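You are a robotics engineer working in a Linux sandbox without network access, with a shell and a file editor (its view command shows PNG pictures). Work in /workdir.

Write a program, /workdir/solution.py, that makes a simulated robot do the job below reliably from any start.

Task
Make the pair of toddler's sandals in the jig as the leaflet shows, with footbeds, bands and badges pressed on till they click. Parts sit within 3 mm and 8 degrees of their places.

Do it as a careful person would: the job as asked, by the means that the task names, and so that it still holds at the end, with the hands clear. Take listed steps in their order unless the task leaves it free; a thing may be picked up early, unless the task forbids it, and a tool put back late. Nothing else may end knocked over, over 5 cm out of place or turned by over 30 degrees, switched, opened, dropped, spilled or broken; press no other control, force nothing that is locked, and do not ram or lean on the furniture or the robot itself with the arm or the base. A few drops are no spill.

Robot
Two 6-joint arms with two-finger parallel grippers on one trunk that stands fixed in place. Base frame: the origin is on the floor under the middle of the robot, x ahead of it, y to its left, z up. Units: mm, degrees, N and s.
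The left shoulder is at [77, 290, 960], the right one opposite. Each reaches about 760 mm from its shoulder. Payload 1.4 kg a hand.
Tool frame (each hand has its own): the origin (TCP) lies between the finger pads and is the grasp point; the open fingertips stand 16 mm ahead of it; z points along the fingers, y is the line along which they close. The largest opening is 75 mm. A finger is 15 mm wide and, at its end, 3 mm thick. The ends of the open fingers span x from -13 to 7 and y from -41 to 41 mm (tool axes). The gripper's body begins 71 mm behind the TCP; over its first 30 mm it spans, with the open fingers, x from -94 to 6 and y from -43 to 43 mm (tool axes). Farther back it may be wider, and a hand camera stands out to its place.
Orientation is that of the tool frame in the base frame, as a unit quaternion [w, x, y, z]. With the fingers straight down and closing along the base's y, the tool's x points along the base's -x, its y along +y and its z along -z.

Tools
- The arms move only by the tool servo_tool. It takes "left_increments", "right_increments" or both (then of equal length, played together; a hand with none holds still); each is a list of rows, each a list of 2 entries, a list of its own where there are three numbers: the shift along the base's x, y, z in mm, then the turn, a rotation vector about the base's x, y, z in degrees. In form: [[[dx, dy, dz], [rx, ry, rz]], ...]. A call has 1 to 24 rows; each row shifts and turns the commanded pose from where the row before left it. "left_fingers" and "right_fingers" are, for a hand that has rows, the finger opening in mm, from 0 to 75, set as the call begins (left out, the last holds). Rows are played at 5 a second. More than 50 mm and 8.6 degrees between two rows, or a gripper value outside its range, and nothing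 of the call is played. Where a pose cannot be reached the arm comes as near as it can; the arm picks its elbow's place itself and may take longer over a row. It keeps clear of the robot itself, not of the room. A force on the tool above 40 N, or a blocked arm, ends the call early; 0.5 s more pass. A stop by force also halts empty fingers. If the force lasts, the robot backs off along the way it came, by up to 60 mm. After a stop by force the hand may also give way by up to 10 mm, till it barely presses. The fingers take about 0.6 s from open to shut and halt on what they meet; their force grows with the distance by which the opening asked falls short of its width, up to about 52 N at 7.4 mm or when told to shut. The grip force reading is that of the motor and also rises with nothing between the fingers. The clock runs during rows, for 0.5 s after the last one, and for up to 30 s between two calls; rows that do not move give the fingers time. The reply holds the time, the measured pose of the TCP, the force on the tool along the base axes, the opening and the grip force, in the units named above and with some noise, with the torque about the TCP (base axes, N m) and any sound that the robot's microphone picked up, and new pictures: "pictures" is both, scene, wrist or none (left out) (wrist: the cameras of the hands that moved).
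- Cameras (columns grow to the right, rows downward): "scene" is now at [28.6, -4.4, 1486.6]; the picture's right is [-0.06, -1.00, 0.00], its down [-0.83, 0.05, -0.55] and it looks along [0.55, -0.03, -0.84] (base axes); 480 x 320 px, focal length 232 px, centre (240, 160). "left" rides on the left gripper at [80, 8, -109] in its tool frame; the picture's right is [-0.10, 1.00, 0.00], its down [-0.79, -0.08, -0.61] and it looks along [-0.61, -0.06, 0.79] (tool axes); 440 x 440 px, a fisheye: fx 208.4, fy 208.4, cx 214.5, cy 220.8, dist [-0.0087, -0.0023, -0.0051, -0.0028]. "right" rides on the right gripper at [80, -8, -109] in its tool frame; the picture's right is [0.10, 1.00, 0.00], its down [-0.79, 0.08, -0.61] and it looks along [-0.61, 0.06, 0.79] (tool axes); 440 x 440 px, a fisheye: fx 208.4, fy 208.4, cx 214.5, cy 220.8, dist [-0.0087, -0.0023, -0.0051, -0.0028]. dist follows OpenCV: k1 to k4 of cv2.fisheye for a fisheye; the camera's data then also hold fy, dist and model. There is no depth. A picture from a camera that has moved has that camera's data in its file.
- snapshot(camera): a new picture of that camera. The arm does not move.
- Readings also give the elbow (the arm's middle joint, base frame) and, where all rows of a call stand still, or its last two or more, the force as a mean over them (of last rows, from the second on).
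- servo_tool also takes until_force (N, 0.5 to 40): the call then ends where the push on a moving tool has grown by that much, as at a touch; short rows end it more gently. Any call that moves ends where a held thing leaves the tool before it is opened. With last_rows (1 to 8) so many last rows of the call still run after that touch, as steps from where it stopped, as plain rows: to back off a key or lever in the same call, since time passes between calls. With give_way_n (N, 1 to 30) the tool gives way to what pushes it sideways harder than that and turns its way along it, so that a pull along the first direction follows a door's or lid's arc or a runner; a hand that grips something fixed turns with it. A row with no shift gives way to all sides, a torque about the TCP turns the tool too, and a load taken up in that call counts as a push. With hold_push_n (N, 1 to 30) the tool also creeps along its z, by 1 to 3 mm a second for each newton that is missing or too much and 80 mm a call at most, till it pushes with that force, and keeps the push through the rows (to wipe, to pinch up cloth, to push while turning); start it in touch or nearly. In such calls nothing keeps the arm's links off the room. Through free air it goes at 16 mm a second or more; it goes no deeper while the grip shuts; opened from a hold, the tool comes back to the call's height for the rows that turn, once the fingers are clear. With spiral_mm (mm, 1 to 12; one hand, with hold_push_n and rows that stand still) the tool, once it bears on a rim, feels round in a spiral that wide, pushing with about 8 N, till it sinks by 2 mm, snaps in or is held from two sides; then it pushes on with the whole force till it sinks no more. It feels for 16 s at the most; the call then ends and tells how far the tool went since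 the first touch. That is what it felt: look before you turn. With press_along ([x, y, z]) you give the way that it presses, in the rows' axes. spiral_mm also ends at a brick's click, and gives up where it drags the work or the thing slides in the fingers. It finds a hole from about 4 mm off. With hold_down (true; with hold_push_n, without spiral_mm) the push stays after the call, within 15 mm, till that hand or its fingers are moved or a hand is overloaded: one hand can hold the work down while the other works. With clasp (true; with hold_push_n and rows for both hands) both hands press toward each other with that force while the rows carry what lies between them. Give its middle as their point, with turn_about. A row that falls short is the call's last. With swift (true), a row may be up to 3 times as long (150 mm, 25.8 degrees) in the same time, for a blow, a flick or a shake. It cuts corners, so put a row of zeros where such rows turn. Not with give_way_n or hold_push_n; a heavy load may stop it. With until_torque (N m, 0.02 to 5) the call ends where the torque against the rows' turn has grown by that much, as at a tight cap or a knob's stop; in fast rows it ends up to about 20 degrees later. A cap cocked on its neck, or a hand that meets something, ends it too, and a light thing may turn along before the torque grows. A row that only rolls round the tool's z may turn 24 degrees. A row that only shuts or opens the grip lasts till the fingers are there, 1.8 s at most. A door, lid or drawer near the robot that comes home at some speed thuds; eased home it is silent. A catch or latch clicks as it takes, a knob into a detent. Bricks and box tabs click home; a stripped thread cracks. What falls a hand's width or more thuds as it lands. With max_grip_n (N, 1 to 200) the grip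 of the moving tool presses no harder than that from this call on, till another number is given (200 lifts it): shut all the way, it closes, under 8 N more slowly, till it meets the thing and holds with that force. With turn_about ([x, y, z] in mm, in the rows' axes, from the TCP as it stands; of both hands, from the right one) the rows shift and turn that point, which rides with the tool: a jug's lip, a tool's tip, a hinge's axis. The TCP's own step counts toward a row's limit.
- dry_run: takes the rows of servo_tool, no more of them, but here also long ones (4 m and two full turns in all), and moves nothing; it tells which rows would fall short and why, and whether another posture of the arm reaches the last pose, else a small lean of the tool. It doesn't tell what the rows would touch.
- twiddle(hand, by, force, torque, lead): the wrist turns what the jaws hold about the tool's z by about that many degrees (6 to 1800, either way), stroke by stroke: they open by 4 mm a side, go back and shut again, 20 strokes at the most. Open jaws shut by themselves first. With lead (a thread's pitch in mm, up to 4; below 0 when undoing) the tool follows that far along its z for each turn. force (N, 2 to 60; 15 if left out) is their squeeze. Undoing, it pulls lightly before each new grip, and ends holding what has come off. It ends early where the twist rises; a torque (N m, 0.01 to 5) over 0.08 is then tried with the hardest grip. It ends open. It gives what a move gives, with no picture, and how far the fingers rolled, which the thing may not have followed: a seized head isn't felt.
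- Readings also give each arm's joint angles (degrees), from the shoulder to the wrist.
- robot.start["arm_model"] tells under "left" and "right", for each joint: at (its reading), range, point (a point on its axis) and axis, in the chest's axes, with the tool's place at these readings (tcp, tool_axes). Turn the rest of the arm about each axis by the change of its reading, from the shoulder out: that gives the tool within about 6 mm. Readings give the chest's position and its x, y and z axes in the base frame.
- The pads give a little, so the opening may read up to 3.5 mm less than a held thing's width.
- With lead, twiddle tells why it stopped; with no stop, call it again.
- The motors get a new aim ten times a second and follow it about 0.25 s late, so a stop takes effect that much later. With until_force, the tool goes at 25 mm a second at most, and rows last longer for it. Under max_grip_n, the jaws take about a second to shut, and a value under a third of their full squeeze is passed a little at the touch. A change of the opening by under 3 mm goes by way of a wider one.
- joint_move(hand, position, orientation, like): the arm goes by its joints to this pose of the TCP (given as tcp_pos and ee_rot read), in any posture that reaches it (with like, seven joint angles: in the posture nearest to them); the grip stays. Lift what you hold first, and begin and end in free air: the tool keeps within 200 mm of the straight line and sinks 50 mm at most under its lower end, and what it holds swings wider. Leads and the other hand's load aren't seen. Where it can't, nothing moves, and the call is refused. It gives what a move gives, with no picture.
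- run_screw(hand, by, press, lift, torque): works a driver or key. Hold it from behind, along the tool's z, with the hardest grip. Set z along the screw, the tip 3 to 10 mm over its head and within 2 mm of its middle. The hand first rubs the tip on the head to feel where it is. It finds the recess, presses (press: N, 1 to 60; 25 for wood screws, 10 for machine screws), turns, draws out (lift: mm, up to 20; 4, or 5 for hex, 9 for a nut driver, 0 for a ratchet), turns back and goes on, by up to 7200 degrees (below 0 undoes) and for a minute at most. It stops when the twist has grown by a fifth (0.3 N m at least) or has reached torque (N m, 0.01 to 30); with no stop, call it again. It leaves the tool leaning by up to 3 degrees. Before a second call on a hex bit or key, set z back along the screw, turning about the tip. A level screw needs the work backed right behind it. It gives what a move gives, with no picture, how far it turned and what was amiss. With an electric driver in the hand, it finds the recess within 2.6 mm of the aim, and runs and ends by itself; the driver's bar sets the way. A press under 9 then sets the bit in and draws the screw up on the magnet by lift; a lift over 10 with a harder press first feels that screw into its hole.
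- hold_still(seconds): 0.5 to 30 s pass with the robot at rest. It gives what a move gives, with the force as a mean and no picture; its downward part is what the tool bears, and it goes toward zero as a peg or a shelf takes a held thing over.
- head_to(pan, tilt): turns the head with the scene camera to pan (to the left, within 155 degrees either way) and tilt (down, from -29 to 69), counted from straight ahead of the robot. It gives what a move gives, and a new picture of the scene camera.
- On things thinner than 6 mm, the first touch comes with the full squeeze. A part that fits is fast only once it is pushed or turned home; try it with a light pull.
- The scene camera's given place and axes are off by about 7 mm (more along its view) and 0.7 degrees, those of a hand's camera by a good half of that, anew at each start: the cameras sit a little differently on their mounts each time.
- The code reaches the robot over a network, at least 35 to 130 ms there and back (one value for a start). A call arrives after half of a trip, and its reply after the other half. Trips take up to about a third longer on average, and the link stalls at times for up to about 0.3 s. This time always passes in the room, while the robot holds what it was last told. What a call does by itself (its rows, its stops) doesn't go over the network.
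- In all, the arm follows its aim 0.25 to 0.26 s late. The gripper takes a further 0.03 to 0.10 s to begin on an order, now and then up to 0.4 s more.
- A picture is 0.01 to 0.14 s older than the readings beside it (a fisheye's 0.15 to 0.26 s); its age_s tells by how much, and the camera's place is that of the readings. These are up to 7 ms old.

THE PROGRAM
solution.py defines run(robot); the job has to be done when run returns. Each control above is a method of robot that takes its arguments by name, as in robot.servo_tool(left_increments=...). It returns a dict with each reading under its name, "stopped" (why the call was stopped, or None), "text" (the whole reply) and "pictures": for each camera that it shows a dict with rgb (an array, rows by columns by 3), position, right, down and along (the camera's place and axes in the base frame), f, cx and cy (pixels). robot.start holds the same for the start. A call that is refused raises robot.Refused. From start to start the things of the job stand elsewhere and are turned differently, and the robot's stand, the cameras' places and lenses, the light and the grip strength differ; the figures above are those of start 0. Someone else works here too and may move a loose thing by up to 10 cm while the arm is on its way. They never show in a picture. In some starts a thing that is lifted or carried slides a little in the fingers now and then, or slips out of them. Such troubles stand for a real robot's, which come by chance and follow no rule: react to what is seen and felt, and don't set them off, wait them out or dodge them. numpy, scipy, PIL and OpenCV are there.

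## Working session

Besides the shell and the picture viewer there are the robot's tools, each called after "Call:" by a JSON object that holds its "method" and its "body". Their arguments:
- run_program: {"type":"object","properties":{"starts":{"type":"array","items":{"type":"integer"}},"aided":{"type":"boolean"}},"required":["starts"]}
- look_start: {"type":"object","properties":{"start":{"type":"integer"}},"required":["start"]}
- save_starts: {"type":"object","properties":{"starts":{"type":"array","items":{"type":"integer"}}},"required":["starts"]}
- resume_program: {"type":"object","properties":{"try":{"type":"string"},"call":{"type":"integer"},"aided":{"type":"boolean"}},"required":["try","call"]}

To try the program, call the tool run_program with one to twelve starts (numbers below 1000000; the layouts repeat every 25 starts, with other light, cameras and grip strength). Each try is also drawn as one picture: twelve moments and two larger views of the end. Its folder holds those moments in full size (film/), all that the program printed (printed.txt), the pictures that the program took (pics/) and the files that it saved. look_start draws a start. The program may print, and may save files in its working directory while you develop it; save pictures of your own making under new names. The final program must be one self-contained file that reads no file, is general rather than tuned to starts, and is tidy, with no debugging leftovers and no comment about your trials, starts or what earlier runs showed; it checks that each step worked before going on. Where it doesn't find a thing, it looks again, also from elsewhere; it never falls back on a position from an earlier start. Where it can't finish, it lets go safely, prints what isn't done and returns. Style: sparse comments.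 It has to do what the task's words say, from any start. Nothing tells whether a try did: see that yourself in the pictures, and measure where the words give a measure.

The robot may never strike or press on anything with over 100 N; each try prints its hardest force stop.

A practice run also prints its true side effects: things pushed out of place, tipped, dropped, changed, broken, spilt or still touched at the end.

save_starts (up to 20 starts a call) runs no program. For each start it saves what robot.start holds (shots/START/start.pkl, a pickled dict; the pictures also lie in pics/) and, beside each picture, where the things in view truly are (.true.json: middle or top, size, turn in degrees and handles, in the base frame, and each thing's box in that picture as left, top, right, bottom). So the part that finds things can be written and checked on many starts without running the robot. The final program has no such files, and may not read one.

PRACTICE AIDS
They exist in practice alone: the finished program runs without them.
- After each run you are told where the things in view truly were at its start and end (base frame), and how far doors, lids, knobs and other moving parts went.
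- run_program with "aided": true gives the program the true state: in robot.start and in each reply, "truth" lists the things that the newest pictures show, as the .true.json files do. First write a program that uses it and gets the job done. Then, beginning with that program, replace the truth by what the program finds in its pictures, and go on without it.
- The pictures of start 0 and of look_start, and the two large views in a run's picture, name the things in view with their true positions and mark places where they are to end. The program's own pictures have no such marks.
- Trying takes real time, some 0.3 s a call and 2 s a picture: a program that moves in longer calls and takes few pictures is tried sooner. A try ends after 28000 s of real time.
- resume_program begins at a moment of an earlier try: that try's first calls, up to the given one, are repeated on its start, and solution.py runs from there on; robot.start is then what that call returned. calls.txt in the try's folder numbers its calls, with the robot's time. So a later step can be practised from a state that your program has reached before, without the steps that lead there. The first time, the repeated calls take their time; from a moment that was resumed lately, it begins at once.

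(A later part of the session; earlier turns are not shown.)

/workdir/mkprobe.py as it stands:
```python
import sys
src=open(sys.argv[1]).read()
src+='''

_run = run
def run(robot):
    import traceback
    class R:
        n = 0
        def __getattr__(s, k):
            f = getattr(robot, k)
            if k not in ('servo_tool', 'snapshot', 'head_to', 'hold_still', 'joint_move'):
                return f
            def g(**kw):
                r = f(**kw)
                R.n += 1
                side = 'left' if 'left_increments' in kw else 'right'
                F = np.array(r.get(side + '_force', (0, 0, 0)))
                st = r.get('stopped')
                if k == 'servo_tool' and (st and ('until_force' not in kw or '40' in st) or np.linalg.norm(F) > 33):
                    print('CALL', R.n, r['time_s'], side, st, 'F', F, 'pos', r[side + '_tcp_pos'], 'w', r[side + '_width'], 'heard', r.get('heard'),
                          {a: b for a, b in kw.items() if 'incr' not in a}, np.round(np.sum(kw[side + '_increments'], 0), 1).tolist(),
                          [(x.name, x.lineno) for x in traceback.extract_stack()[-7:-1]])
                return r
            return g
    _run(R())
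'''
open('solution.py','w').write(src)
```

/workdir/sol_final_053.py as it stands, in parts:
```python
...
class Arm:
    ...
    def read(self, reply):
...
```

Call:
{"method": "resume_program", "body": {"try": "053_start443", "call": 117}}

```text
start 443: the program ran to its end; ended at 258 s after 2 calls; force stops 0; side effects: sandal right sole is still touched; picture: runs/063_start443/film.png
truly, at the start (base frame, mm): left sandal sole middle [467.0, 67.0, 752.0], turned 100.0 degrees; heel cushion middle [658.0, 145.0, 748.0], turned -65.0 degrees; squeaker middle [332.0, 111.0, 748.0], turned 70.0 degrees; light module middle [633.0, 342.0, 748.0], turned -71.0 degrees; right sandal sole middle [481.0, -310.0, 752.0], turned 92.0 degrees; heel cushion middle [466.0, -430.0, 748.0], turned 0.0 degrees; squeaker middle [350.0, -447.0, 748.0], turned 83.0 degrees; light module middle [318.0, -366.0, 748.0], turned 29.0 degrees; left sandal footbed middle [470.0, 249.0, 747.0], turned -75.0 degrees; orange low sandal band middle [347.0, 381.0, 763.0], turned -177.0 degrees; teal high sandal band middle [295.0, 260.0, 769.0], turned 99.0 degrees; yellow star badge middle [265.0, -131.0, 759.0], turned -90.0 degrees; right sandal footbed middle [646.0, -444.0, 747.0], turned 76.0 degrees; teal low sandal band middle [289.0, -230.0, 763.0], turned 58.0 degrees; orange high sandal band middle [237.0, -350.0, 769.0], turned -12.0 degrees; purple flower badge middle [265.0, -70.0, 759.0], turned -90.0 degrees
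truly, at the end (base frame, mm): left sandal sole middle [442.0, -38.0, 764.0], turned -90.0 degrees; heel cushion middle [658.0, 145.0, 748.0], turned -65.0 degrees; squeaker middle [332.0, 111.0, 748.0], turned 70.0 degrees; light module middle [633.0, 342.0, 748.0], turned -71.0 degrees; right sandal sole middle [442.0, -163.0, 793.0], turned -90.0 degrees; heel cushion middle [466.0, -430.0, 748.0], turned 0.0 degrees; light module middle [318.0, -366.0, 748.0], turned 29.0 degrees; left sandal footbed middle [470.0, 249.0, 747.0], turned -75.0 degrees; orange low sandal band middle [347.0, 381.0, 763.0], turned -177.0 degrees; teal high sandal band middle [295.0, 260.0, 769.0], turned 99.0 degrees; yellow star badge middle [265.0, -131.0, 759.0], turned -90.0 degrees; right sandal footbed middle [646.0, -444.0, 747.0], turned 76.0 degrees; teal low sandal band middle [289.0, -230.0, 763.0], turned 58.0 degrees; orange high sandal band middle [237.0, -350.0, 769.0], turned -12.0 degrees; purple flower badge middle [265.0, -70.0, 759.0], turned -90.0 degrees; leaflet middle [731.0, -108.0, 873.0], turned -90.0 degrees
time_s: 257.5 | left_tcp_pos: [299.8, 317.2, 1025.1] | left_ee_rot: [0.068, -0.093, 0.993, 0.006] | left_force: [-0.1, 0.0, -0.2] | left_mean force: [0.1, -0.08, 0.05] | left_torque: [0.02, 0.02, 0.01] | left_width: 75.0 | left_gripper_force: 0.1 | left_joint angles: [-4.7, -3.6, 0.0, 97.0, 78.9, 90.8, 6.0] | left_elbow: [62.9, 300.1, 1223.0] | right_tcp_pos: [413.1, -160.5, 806.4] | right_ee_rot: [0.105, -0.014, 0.994, 0.001] | right_force: [-1.9, -0.9, -0.5] | right_mean force: [-1.95, -1.13, -0.79] | right_torque: [-0.01, -0.01, -0.01] | right_width: 64.3 | right_gripper_force: 58.5 | right_joint angles: [21.1, 31.8, 0.0, 104.0, 32.9, 94.0, 19.1] |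 right_elbow: [208.0, -243.2, 1184.0] | right joints allow a turn about the tool's z of: [100.0, -140.0] | chest position: [0.0, 0.1, 960.0] | chest axes: [[1.0, 0.0, 0.0], [0.0, 1.0, 0.0], [0.0, 0.0, 1.0]] | head pan, tilt: [-5.4, 59.6] | stops so far: 1, the hardest at 40 N
```

```bash
cd /workdir && cat > solution.py <<'EOF'
def run(robot):
    s = robot.start
    print(s['stopped'], '|', s['text'][-90:].replace('\n', ' | '), [(k, s[k]) for k in s if k.endswith(('t_force', '_pos', '_width'))])
EOF
```

```text
(no output)
```

Call:
{"method": "resume_program", "body": {"try": "053_start443", "call": 86}}

```text
start 443: the program ran to its end; ended at 202 s after 0 calls; force stops 0; side effects: sandal left sole is still touched; picture: runs/064_start443/film.png
truly, at the start (base frame, mm): left sandal sole middle [467.0, 67.0, 752.0], turned 100.0 degrees; heel cushion middle [658.0, 145.0, 748.0], turned -65.0 degrees; squeaker middle [332.0, 111.0, 748.0], turned 70.0 degrees; light module middle [633.0, 342.0, 748.0], turned -71.0 degrees; right sandal sole middle [481.0, -310.0, 752.0], turned 92.0 degrees; heel cushion middle [466.0, -430.0, 748.0], turned 0.0 degrees; squeaker middle [350.0, -447.0, 748.0], turned 83.0 degrees; light module middle [318.0, -366.0, 748.0], turned 29.0 degrees; left sandal footbed middle [470.0, 249.0, 747.0], turned -75.0 degrees; orange low sandal band middle [347.0, 381.0, 763.0], turned -177.0 degrees; teal high sandal band middle [295.0, 260.0, 769.0], turned 99.0 degrees; yellow star badge middle [265.0, -131.0, 759.0], turned -90.0 degrees; right sandal footbed middle [646.0, -444.0, 747.0], turned 76.0 degrees; teal low sandal band middle [289.0, -230.0, 763.0], turned 58.0 degrees; orange high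 sandal band middle [237.0, -350.0, 769.0], turned -12.0 degrees; purple flower badge middle [265.0, -70.0, 759.0], turned -90.0 degrees
truly, at the end (base frame, mm): left sandal sole middle [442.0, -39.0, 765.0], turned -90.0 degrees; squeaker middle [332.0, 111.0, 748.0], turned 70.0 degrees; light module middle [633.0, 342.0, 748.0], turned -71.0 degrees; right sandal sole middle [481.0, -310.0, 752.0], turned 92.0 degrees; heel cushion middle [466.0, -430.0, 748.0], turned 0.0 degrees; squeaker middle [350.0, -447.0, 748.0], turned 83.0 degrees; light module middle [318.0, -366.0, 748.0], turned 29.0 degrees; left sandal footbed middle [470.0, 249.0, 747.0], turned -75.0 degrees; orange low sandal band middle [347.0, 381.0, 763.0], turned -177.0 degrees; yellow star badge middle [265.0, -131.0, 759.0], turned -90.0 degrees; right sandal footbed middle [646.0, -444.0, 747.0], turned 76.0 degrees; teal low sandal band middle [289.0, -230.0, 763.0], turned 58.0 degrees; orange high sandal band middle [237.0, -350.0, 769.0], turned -12.0 degrees; sealer handle middle [280.0, -650.0, 751.0], turned -90.0 degrees; leaflet middle [731.0, -108.0, 873.0], turned -90.0 degrees; timer module middle [277.0, -750.0, 757.0], turned -90.0 degrees
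stopped in row 4 (left hand): the force on the tool changed by as much as was asked; the commanded pose now lies on the row's line, as far along as the tool got |  as was asked; the commanded pose now lies on the row's line, as far along as the tool got [('left_tcp_pos', [412.4, -42.7, 778.8]), ('left_force', [-0.7, 0.7, 1.5]), ('left_width', 64.5), ('right_tcp_pos', [224.5, -507.7, 1018.7]), ('right_force', [0.3, 0.0, -0.1]), ('right_width', 75.0)]
```

Call:
{"method": "resume_program", "body": {"try": "053_start443", "call": 103}}

```text
start 443: the program ran to its end; ended at 233 s after 0 calls; force stops 0; side effects: sandal right sole is still touched; picture: runs/065_start443/film.png
truly, at the start (base frame, mm): left sandal sole middle [467.0, 67.0, 752.0], turned 100.0 degrees; heel cushion middle [658.0, 145.0, 748.0], turned -65.0 degrees; squeaker middle [332.0, 111.0, 748.0], turned 70.0 degrees; light module middle [633.0, 342.0, 748.0], turned -71.0 degrees; right sandal sole middle [481.0, -310.0, 752.0], turned 92.0 degrees; heel cushion middle [466.0, -430.0, 748.0], turned 0.0 degrees; squeaker middle [350.0, -447.0, 748.0], turned 83.0 degrees; light module middle [318.0, -366.0, 748.0], turned 29.0 degrees; left sandal footbed middle [470.0, 249.0, 747.0], turned -75.0 degrees; orange low sandal band middle [347.0, 381.0, 763.0], turned -177.0 degrees; teal high sandal band middle [295.0, 260.0, 769.0], turned 99.0 degrees; yellow star badge middle [265.0, -131.0, 759.0], turned -90.0 degrees; right sandal footbed middle [646.0, -444.0, 747.0], turned 76.0 degrees; teal low sandal band middle [289.0, -230.0, 763.0], turned 58.0 degrees; orange high sandal band middle [237.0, -350.0, 769.0], turned -12.0 degrees; purple flower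 badge middle [265.0, -70.0, 759.0], turned -90.0 degrees
truly, at the end (base frame, mm): left sandal sole middle [442.0, -38.0, 764.0], turned -90.0 degrees; heel cushion middle [658.0, 145.0, 748.0], turned -65.0 degrees; squeaker middle [332.0, 111.0, 748.0], turned 70.0 degrees; light module middle [633.0, 342.0, 748.0], turned -71.0 degrees; right sandal sole middle [440.0, -341.0, 752.0], turned -32.0 degrees; heel cushion middle [466.0, -430.0, 748.0], turned 0.0 degrees; squeaker middle [350.0, -447.0, 748.0], turned 83.0 degrees; light module middle [318.0, -366.0, 748.0], turned 29.0 degrees; left sandal footbed middle [470.0, 249.0, 747.0], turned -75.0 degrees; orange low sandal band middle [347.0, 381.0, 763.0], turned -177.0 degrees; teal high sandal band middle [295.0, 260.0, 769.0], turned 99.0 degrees; yellow star badge middle [265.0, -131.0, 759.0], turned -90.0 degrees; right sandal footbed middle [646.0, -444.0, 747.0], turned 76.0 degrees; teal low sandal band middle [289.0, -230.0, 763.0], turned 58.0 degrees; orange high sandal band middle [237.0, -350.0, 769.0], turned -12.0 degrees; purple flower badge middle [265.0, -70.0, 759.0], turned -90.0 degrees
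stopped in row 5 (right hand): the force on the tool changed by as much as was asked; the commanded pose now lies on the row's line, as far along as the tool got |  as was asked; the commanded pose now lies on the row's line, as far along as the tool got [('left_tcp_pos', [300.0, 316.3, 1022.9]), ('left_force', [0.0, -0.1, -0.2]), ('left_width', 75.0), ('right_tcp_pos', [428.3, -356.7, 765.5]), ('right_force', [0.9, 0.0, 2.6]), ('right_width', 65.0)]
```

```bash
cd /workdir && cat > solution.py <<'EOF'
def run(robot):
    s = robot.start
    print([l for l in s['text'].split('\n') if 'stop' in l], [(k, s[k]) for k in s if k.endswith(('t_force', '_pos', '_width'))])
EOF
```

```text
(no output)
```

Call:
{"method": "resume_program", "body": {"try": "053_start443", "call": 86}}

```text
start 443: the program ran to its end; ended at 202 s after 0 calls; force stops 0; side effects: sandal left sole is still touched; picture: runs/066_start443/film.png
truly, at the start (base frame, mm): left sandal sole middle [467.0, 67.0, 752.0], turned 100.0 degrees; heel cushion middle [658.0, 145.0, 748.0], turned -65.0 degrees; squeaker middle [332.0, 111.0, 748.0], turned 70.0 degrees; light module middle [633.0, 342.0, 748.0], turned -71.0 degrees; right sandal sole middle [481.0, -310.0, 752.0], turned 92.0 degrees; heel cushion middle [466.0, -430.0, 748.0], turned 0.0 degrees; squeaker middle [350.0, -447.0, 748.0], turned 83.0 degrees; light module middle [318.0, -366.0, 748.0], turned 29.0 degrees; left sandal footbed middle [470.0, 249.0, 747.0], turned -75.0 degrees; orange low sandal band middle [347.0, 381.0, 763.0], turned -177.0 degrees; teal high sandal band middle [295.0, 260.0, 769.0], turned 99.0 degrees; yellow star badge middle [265.0, -131.0, 759.0], turned -90.0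 degrees; right sandal footbed middle [646.0, -444.0, 747.0], turned 76.0 degrees; teal low sandal band middle [289.0, -230.0, 763.0], turned 58.0 degrees; orange high sandal band middle [237.0, -350.0, 769.0], turned -12.0 degrees; purple flower badge middle [265.0, -70.0, 759.0], turned -90.0 degrees
truly, at the end (base frame, mm): left sandal sole middle [442.0, -39.0, 765.0], turned -90.0 degrees; squeaker middle [332.0, 111.0, 748.0], turned 70.0 degrees; light module middle [633.0, 342.0, 748.0], turned -71.0 degrees; right sandal sole middle [481.0, -310.0, 752.0], turned 92.0 degrees; heel cushion middle [466.0, -430.0, 748.0], turned 0.0 degrees; squeaker middle [350.0, -447.0, 748.0], turned 83.0 degrees; light module middle [318.0, -366.0, 748.0], turned 29.0 degrees; left sandal footbed middle [470.0, 249.0, 747.0], turned -75.0 degrees; orange low sandal band middle [347.0, 381.0, 763.0], turned -177.0 degrees; yellow star badge middle [265.0, -131.0, 759.0], turned -90.0 degrees; right sandal footbed middle [646.0, -444.0, 747.0], turned 76.0 degrees; teal low sandal band middle [289.0, -230.0, 763.0], turned 58.0 degrees; orange high sandal band middle [237.0, -350.0, 769.0], turned -12.0 degrees; sealer handle middle [280.0, -650.0, 751.0], turned -90.0 degrees; leaflet middle [731.0, -108.0, 873.0], turned -90.0 degrees; timer module middle [277.0, -750.0, 757.0], turned -90.0 degrees
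["stopped in row 4 (left hand): the force on the tool changed by as much as was asked; the commanded pose now lies on the row's line, as far along as the tool got"] [('left_tcp_pos', [412.4, -42.7, 778.8]), ('left_force', [-0.7, 0.7, 1.5]), ('left_width', 64.5), ('right_tcp_pos', [224.5, -507.7, 1018.7]), ('right_force', [0.3, 0.0, -0.1]), ('right_width', 75.0)]
```

Call:
{"method": "resume_program", "body": {"try": "053_start443", "call": 103}}

```text
start 443: the program ran to its end; ended at 233 s after 0 calls; force stops 0; side effects: sandal right sole is still touched; picture: runs/067_start443/film.png
truly, at the start (base frame, mm): left sandal sole middle [467.0, 67.0, 752.0], turned 100.0 degrees; heel cushion middle [658.0, 145.0, 748.0], turned -65.0 degrees; squeaker middle [332.0, 111.0, 748.0], turned 70.0 degrees; light module middle [633.0, 342.0, 748.0], turned -71.0 degrees; right sandal sole middle [481.0, -310.0, 752.0], turned 92.0 degrees; heel cushion middle [466.0, -430.0, 748.0], turned 0.0 degrees; squeaker middle [350.0, -447.0, 748.0], turned 83.0 degrees; light module middle [318.0, -366.0, 748.0], turned 29.0 degrees; left sandal footbed middle [470.0, 249.0, 747.0], turned -75.0 degrees; orange low sandal band middle [347.0, 381.0, 763.0], turned -177.0 degrees; teal high sandal band middle [295.0, 260.0, 769.0], turned 99.0 degrees; yellow star badge middle [265.0, -131.0, 759.0], turned -90.0 degrees; right sandal footbed middle [646.0, -444.0, 747.0], turned 76.0 degrees; teal low sandal band middle [289.0, -230.0, 763.0], turned 58.0 degrees; orange high sandal band middle [237.0, -350.0, 769.0], turned -12.0 degrees; purple flower badge middle [265.0, -70.0, 759.0], turned -90.0 degrees
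truly, at the end (base frame, mm): left sandal sole middle [442.0, -38.0, 764.0], turned -90.0 degrees; heel cushion middle [658.0, 145.0, 748.0], turned -65.0 degrees; squeaker middle [332.0, 111.0, 748.0], turned 70.0 degrees; light module middle [633.0, 342.0, 748.0], turned -71.0 degrees; right sandal sole middle [440.0, -341.0, 752.0], turned -32.0 degrees; heel cushion middle [466.0, -430.0, 748.0], turned 0.0 degrees; squeaker middle [350.0, -447.0, 748.0], turned 83.0 degrees; light module middle [318.0, -366.0, 748.0], turned 29.0 degrees; left sandal footbed middle [470.0, 249.0, 747.0], turned -75.0 degrees; orange low sandal band middle [347.0, 381.0, 763.0], turned -177.0 degrees; teal high sandal band middle [295.0, 260.0, 769.0], turned 99.0 degrees; yellow star badge middle [265.0, -131.0, 759.0], turned -90.0 degrees; right sandal footbed middle [646.0, -444.0, 747.0], turned 76.0 degrees; teal low sandal band middle [289.0, -230.0, 763.0], turned 58.0 degrees; orange high sandal band middle [237.0, -350.0, 769.0], turned -12.0 degrees; purple flower badge middle [265.0, -70.0, 759.0], turned -90.0 degrees
["stopped in row 5 (right hand): the force on the tool changed by as much as was asked; the commanded pose now lies on the row's line, as far along as the tool got"] [('left_tcp_pos', [300.0, 316.3, 1022.9]), ('left_force', [0.0, -0.1, -0.2]), ('left_width', 75.0), ('right_tcp_pos', [428.3, -356.7, 765.5]), ('right_force', [0.9, 0.0, 2.6]), ('right_width', 65.0)]
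```

Call:
{"method": "resume_program", "body": {"try": "053_start443", "call": 116}}

```text
start 443: the program ran to its end; ended at 253 s after 0 calls; force stops 0; side effects: sandal right sole is still touched; picture: runs/068_start443/film.png
truly, at the start (base frame, mm): left sandal sole middle [467.0, 67.0, 752.0], turned 100.0 degrees; heel cushion middle [658.0, 145.0, 748.0], turned -65.0 degrees; squeaker middle [332.0, 111.0, 748.0], turned 70.0 degrees; light module middle [633.0, 342.0, 748.0], turned -71.0 degrees; right sandal sole middle [481.0, -310.0, 752.0], turned 92.0 degrees; heel cushion middle [466.0, -430.0, 748.0], turned 0.0 degrees; squeaker middle [350.0, -447.0, 748.0], turned 83.0 degrees; light module middle [318.0, -366.0, 748.0], turned 29.0 degrees; left sandal footbed middle [470.0, 249.0, 747.0], turned -75.0 degrees; orange low sandal band middle [347.0, 381.0, 763.0], turned -177.0 degrees; teal high sandal band middle [295.0, 260.0, 769.0], turned 99.0 degrees; yellow star badge middle [265.0, -131.0, 759.0], turned -90.0 degrees; right sandal footbed middle [646.0, -444.0, 747.0], turned 76.0 degrees; teal low sandal band middle [289.0, -230.0, 763.0], turned 58.0 degrees; orange high sandal band middle [237.0, -350.0, 769.0], turned -12.0 degrees; purple flower badge middle [265.0, -70.0, 759.0], turned -90.0 degrees
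truly, at the end (base frame, mm): left sandal sole middle [442.0, -38.0, 764.0], turned -90.0 degrees; heel cushion middle [658.0, 145.0, 748.0], turned -65.0 degrees; squeaker middle [332.0, 111.0, 748.0], turned 70.0 degrees; light module middle [633.0, 342.0, 748.0], turned -71.0 degrees; right sandal sole middle [440.0, -342.0, 772.0], turned -32.0 degrees; heel cushion middle [466.0, -430.0, 748.0], turned 0.0 degrees; squeaker middle [350.0, -447.0, 748.0], turned 83.0 degrees; light module middle [318.0, -366.0, 748.0], turned 29.0 degrees; left sandal footbed middle [470.0, 249.0, 747.0], turned -75.0 degrees; orange low sandal band middle [347.0, 381.0, 763.0], turned -177.0 degrees; teal high sandal band middle [295.0, 260.0, 769.0], turned 99.0 degrees; yellow star badge middle [265.0, -131.0, 759.0], turned -90.0 degrees; right sandal footbed middle [646.0, -444.0, 747.0], turned 76.0 degrees; teal low sandal band middle [289.0, -230.0, 763.0], turned 58.0 degrees; orange high sandal band middle [237.0, -350.0, 769.0], turned -12.0 degrees; purple flower badge middle [265.0, -70.0, 759.0], turned -90.0 degrees
[] [('left_tcp_pos', [300.0, 316.4, 1023.0]), ('left_force', [-0.1, 0.0, -0.2]), ('left_width', 75.0), ('right_tcp_pos', [425.3, -368.9, 786.3]), ('right_force', [0.1, 0.1, -1.8]), ('right_width', 63.8)]
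```

Call:
{"method": "resume_program", "body": {"try": "053_start432", "call": 168}}

```text
start 432: the program ran to its end; ended at 383 s after 0 calls; force stops 0; side effects: sandal right sole is still touched; picture: runs/069_start432/film.png
truly, at the start (base frame, mm): left sandal sole middle [206.0, 135.0, 752.0], turned 8.0 degrees; heel cushion middle [255.0, 284.0, 748.0], turned -93.0 degrees; squeaker middle [416.0, 252.0, 748.0], turned -61.0 degrees; light module middle [344.0, 71.0, 748.0], turned -38.0 degrees; right sandal sole middle [345.0, -291.0, 752.0], turned 97.0 degrees; heel cushion middle [489.0, -499.0, 748.0], turned -88.0 degrees; squeaker middle [584.0, -438.0, 748.0], turned -9.0 degrees; light module middle [533.0, -353.0, 748.0], turned -83.0 degrees; left sandal footbed middle [388.0, 155.0, 747.0], turned 98.0 degrees; orange low sandal band middle [537.0, -57.0, 763.0], turned 83.0 degrees; teal high sandal band middle [240.0, 355.0, 769.0], turned 124.0 degrees; yellow star badge middle [215.0, -131.0, 759.0], turned -90.0 degrees; right sandal footbed middle [342.0, -428.0, 747.0], turned -84.0 degrees; teal low sandal band middle [223.0, -542.0, 763.0], turned 139.0 degrees; orange high sandal band middle [202.0, -267.0, 769.0], turned -59.0 degrees; purple flower badge middle [215.0, -70.0, 759.0], turned -90.0 degrees
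truly, at the end (base frame, mm): left sandal sole middle [392.0, -38.0, 764.0], turned -90.0 degrees; heel cushion middle [255.0, 284.0, 748.0], turned -93.0 degrees; squeaker middle [416.0, 252.0, 748.0], turned -61.0 degrees; light module middle [344.0, 71.0, 748.0], turned -38.0 degrees; right sandal sole middle [450.0, -321.0, 771.0], turned -171.0 degrees; heel cushion middle [489.0, -499.0, 748.0], turned -88.0 degrees; squeaker middle [584.0, -438.0, 748.0], turned -9.0 degrees; light module middle [533.0, -353.0, 748.0], turned -83.0 degrees; left sandal footbed middle [388.0, 155.0, 747.0], turned 98.0 degrees; orange low sandal band middle [537.0, -57.0, 763.0], turned 83.0 degrees; teal high sandal band middle [240.0, 355.0, 769.0], turned 124.0 degrees; yellow star badge middle [215.0, -131.0, 759.0], turned -90.0 degrees; right sandal footbed middle [342.0, -428.0, 747.0], turned -84.0 degrees; teal low sandal band middle [223.0, -542.0, 763.0], turned 139.0 degrees; orange high sandal band middle [202.0, -267.0, 769.0], turned -59.0 degrees; purple flower badge middle [215.0, -70.0, 759.0], turned -90.0 degrees
[] [('left_tcp_pos', [270.6, 310.9, 1019.7]), ('left_force', [-0.5, -0.9, 0.8]), ('left_width', 75.0), ('right_tcp_pos', [446.3, -294.3, 785.3]), ('right_force', [0.6, 0.8, -1.2]), ('right_width', 64.3)]
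```

Call:
{"method": "resume_program", "body": {"try": "053_start432", "call": 169}}

```text
start 432: the program ran to its end; ended at 385 s after 0 calls; force stops 0; side effects: none; picture: runs/070_start432/film.png
truly, at the start (base frame, mm): left sandal sole middle [206.0, 135.0, 752.0], turned 8.0 degrees; heel cushion middle [255.0, 284.0, 748.0], turned -93.0 degrees; squeaker middle [416.0, 252.0, 748.0], turned -61.0 degrees; light module middle [344.0, 71.0, 748.0], turned -38.0 degrees; right sandal sole middle [345.0, -291.0, 752.0], turned 97.0 degrees; heel cushion middle [489.0, -499.0, 748.0], turned -88.0 degrees; squeaker middle [584.0, -438.0, 748.0], turned -9.0 degrees; light module middle [533.0, -353.0, 748.0], turned -83.0 degrees; left sandal footbed middle [388.0, 155.0, 747.0], turned 98.0 degrees; orange low sandal band middle [537.0, -57.0, 763.0], turned 83.0 degrees; teal high sandal band middle [240.0, 355.0, 769.0], turned 124.0 degrees; yellow star badge middle [215.0, -131.0, 759.0], turned -90.0 degrees; right sandal footbed middle [342.0, -428.0, 747.0], turned -84.0 degrees; teal low sandal band middle [223.0, -542.0, 763.0], turned 139.0 degrees; orange high sandal band middle [202.0, -267.0, 769.0], turned -59.0 degrees; purple flower badge middle [215.0, -70.0, 759.0], turned -90.0 degrees
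truly, at the end (base frame, mm): left sandal sole middle [392.0, -38.0, 764.0], turned -90.0 degrees; heel cushion middle [255.0, 284.0, 748.0], turned -93.0 degrees; squeaker middle [416.0, 252.0, 748.0], turned -61.0 degrees; light module middle [344.0, 71.0, 748.0], turned -38.0 degrees; right sandal sole middle [441.0, -285.0, 762.0], turned -157.0 degrees; heel cushion middle [489.0, -499.0, 748.0], turned -88.0 degrees; squeaker middle [584.0, -438.0, 748.0], turned -9.0 degrees; light module middle [533.0, -353.0, 748.0], turned -83.0 degrees; left sandal footbed middle [388.0, 155.0, 747.0], turned 98.0 degrees; orange low sandal band middle [537.0, -57.0, 763.0], turned 83.0 degrees; teal high sandal band middle [240.0, 355.0, 769.0], turned 124.0 degrees; yellow star badge middle [215.0, -131.0, 759.0], turned -90.0 degrees; right sandal footbed middle [342.0, -428.0, 747.0], turned -84.0 degrees; teal low sandal band middle [223.0, -542.0, 763.0], turned 139.0 degrees; orange high sandal band middle [202.0, -267.0, 769.0], turned -59.0 degrees; purple flower badge middle [215.0, -70.0, 759.0], turned -90.0 degrees
['stopped in row 8 (right hand): the held thing left the tool; the commanded pose is now the measured one'] [('left_tcp_pos', [270.6, 311.0, 1019.7]), ('left_force', [-0.5, -0.9, 0.8]), ('left_width', 75.0), ('right_tcp_pos', [402.6, -206.8, 805.5]), ('right_force', [-1.6, 0.0, 0.0]), ('right_width', 0.0)]
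```

Call:
{"method": "resume_program", "body": {"try": "053_start432", "call": 195}}

```text
start 432: the program ran to its end; ended at 425 s after 0 calls; force stops 0; side effects: none; picture: runs/071_start432/film.png
truly, at the start (base frame, mm): left sandal sole middle [206.0, 135.0, 752.0], turned 8.0 degrees; heel cushion middle [255.0, 284.0, 748.0], turned -93.0 degrees; squeaker middle [416.0, 252.0, 748.0], turned -61.0 degrees; light module middle [344.0, 71.0, 748.0], turned -38.0 degrees; right sandal sole middle [345.0, -291.0, 752.0], turned 97.0 degrees; heel cushion middle [489.0, -499.0, 748.0], turned -88.0 degrees; squeaker middle [584.0, -438.0, 748.0], turned -9.0 degrees; light module middle [533.0, -353.0, 748.0], turned -83.0 degrees; left sandal footbed middle [388.0, 155.0, 747.0], turned 98.0 degrees; orange low sandal band middle [537.0, -57.0, 763.0], turned 83.0 degrees; teal high sandal band middle [240.0, 355.0, 769.0], turned 124.0 degrees; yellow star badge middle [215.0, -131.0, 759.0], turned -90.0 degrees; right sandal footbed middle [342.0, -428.0, 747.0], turned -84.0 degrees; teal low sandal band middle [223.0, -542.0, 763.0], turned 139.0 degrees; orange high sandal band middle [202.0, -267.0, 769.0], turned -59.0 degrees; purple flower badge middle [215.0, -70.0, 759.0], turned -90.0 degrees
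truly, at the end (base frame, mm): left sandal sole middle [392.0, -38.0, 764.0], turned -90.0 degrees; heel cushion middle [255.0, 284.0, 748.0], turned -93.0 degrees; squeaker middle [416.0, 252.0, 748.0], turned -61.0 degrees; light module middle [344.0, 71.0, 748.0], turned -38.0 degrees; right sandal sole middle [392.0, -162.0, 764.0], turned -91.0 degrees; heel cushion middle [489.0, -499.0, 748.0], turned -88.0 degrees; squeaker middle [584.0, -438.0, 748.0], turned -9.0 degrees; light module middle [533.0, -353.0, 748.0], turned -83.0 degrees; left sandal footbed middle [388.0, 155.0, 747.0], turned 98.0 degrees; orange low sandal band middle [537.0, -57.0, 763.0], turned 83.0 degrees; teal high sandal band middle [240.0, 355.0, 769.0], turned 124.0 degrees; yellow star badge middle [215.0, -131.0, 759.0], turned -90.0 degrees; right sandal footbed middle [342.0, -428.0, 747.0], turned -84.0 degrees; orange high sandal band middle [202.0, -267.0, 769.0], turned -59.0 degrees; purple flower badge middle [215.0, -70.0, 759.0], turned -90.0 degrees; leaflet middle [669.0, -100.0, 873.0], turned -90.0 degrees
[] [('left_tcp_pos', [270.3, 310.8, 1019.8]), ('left_force', [-0.9, 0.3, -0.1]), ('left_width', 75.0), ('right_tcp_pos', [361.5, -157.2, 801.8]), ('right_force', [0.4, 0.0, -1.2]), ('right_width', 75.0)]
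```

```bash
cd /workdir && grep -rh "force" runs/0[2-4]*/printed.txt | grep -i "stopped in row" | grep -v "as much as was asked" | sed 's/.*stopped in row [0-9]*//' | cut -c1-160 | sort | uniq -c | sort -rn | head -5; python3 - <<'EOF'
s=open('mkprobe.py').read()
s=s.replace("(st and ('until_force' not in kw or '40' in st) or np.linalg.norm(F) > 33)","(st and 'as much as was asked' not in st or np.linalg.norm(F) > 33 or stops != R.stops)")
s=s.replace("                if k == 'servo_tool' and","                stops = [l for l in r['text'].split(chr(10)) if 'stops so far' in l] or R.stops\n                if k == 'servo_tool' and")
s=s.replace("        n = 0\n","        n = 0\n        stops = []\n")
s=s.replace("                return r\n","                R.stops = stops\n                return r\n")
s=s.replace("side, st, 'F'","side, st, stops, 'F'")
open('mkprobe.py','w').write(s)
EOF
python3 mkprobe.py sol_final_053.py && tail -28 solution.py
```

```text
      1  (left hand): the force on the tool passed its limit at 57 N (the readings are from after the stop); the commanded pose is now the measured one
      1  (left hand): the force on the tool passed its limit at 47 N (the readings are from after the stop); the commanded pose is now the measured one
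      1  (left hand): the force on the tool passed its limit at 45 N (the readings are from after the stop); the commanded pose is now the measured one
      1  (left hand): the force on the tool passed its limit at 44 N (the readings are from after the stop); the commanded pose is now the measured one
      1  (left hand): the force on the tool passed its limit at 42 N (the readings are from after the stop); the commanded pose is now the measured one
    print('Not fitted: ' + (', '.join(left) or 'everything') if left or not worker.pieces else 'Both sandals are made.')


_run = run
def run(robot):
    import traceback
    class R:
        n = 0
        stops = []
        def __getattr__(s, k):
            f = getattr(robot, k)
            if k not in ('servo_tool', 'snapshot', 'head_to', 'hold_still', 'joint_move'):
                return f
            def g(**kw):
                r = f(**kw)
                R.n += 1
                side = 'left' if 'left_increments' in kw else 'right'
                F = np.array(r.get(side + '_force', (0, 0, 0)))
                st = r.get('stopped')
                stops = [l for l in r['text'].split(chr(10)) if 'stops so far' in l] or R.stops
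                if k == 'servo_tool' and (st and 'as much as was asked' not in st or np.linalg.norm(F) > 33 or stops != R.stops):
                    print('CALL', R.n, r['time_s'], side, st, stops, 'F', F, 'pos', r[side + '_tcp_pos'], 'w', r[side + '_width'], 'heard', r.get('heard'),
                          {a: b for a, b in kw.items() if 'incr' not in a}, np.round(np.sum(kw[side + '_increments'], 0), 1).tolist(),
                          [(x.name, x.lineno) for x in traceback.extract_stack()[-7:-1]])
                R.stops = stops
                return r
            return g
    _run(R())
```

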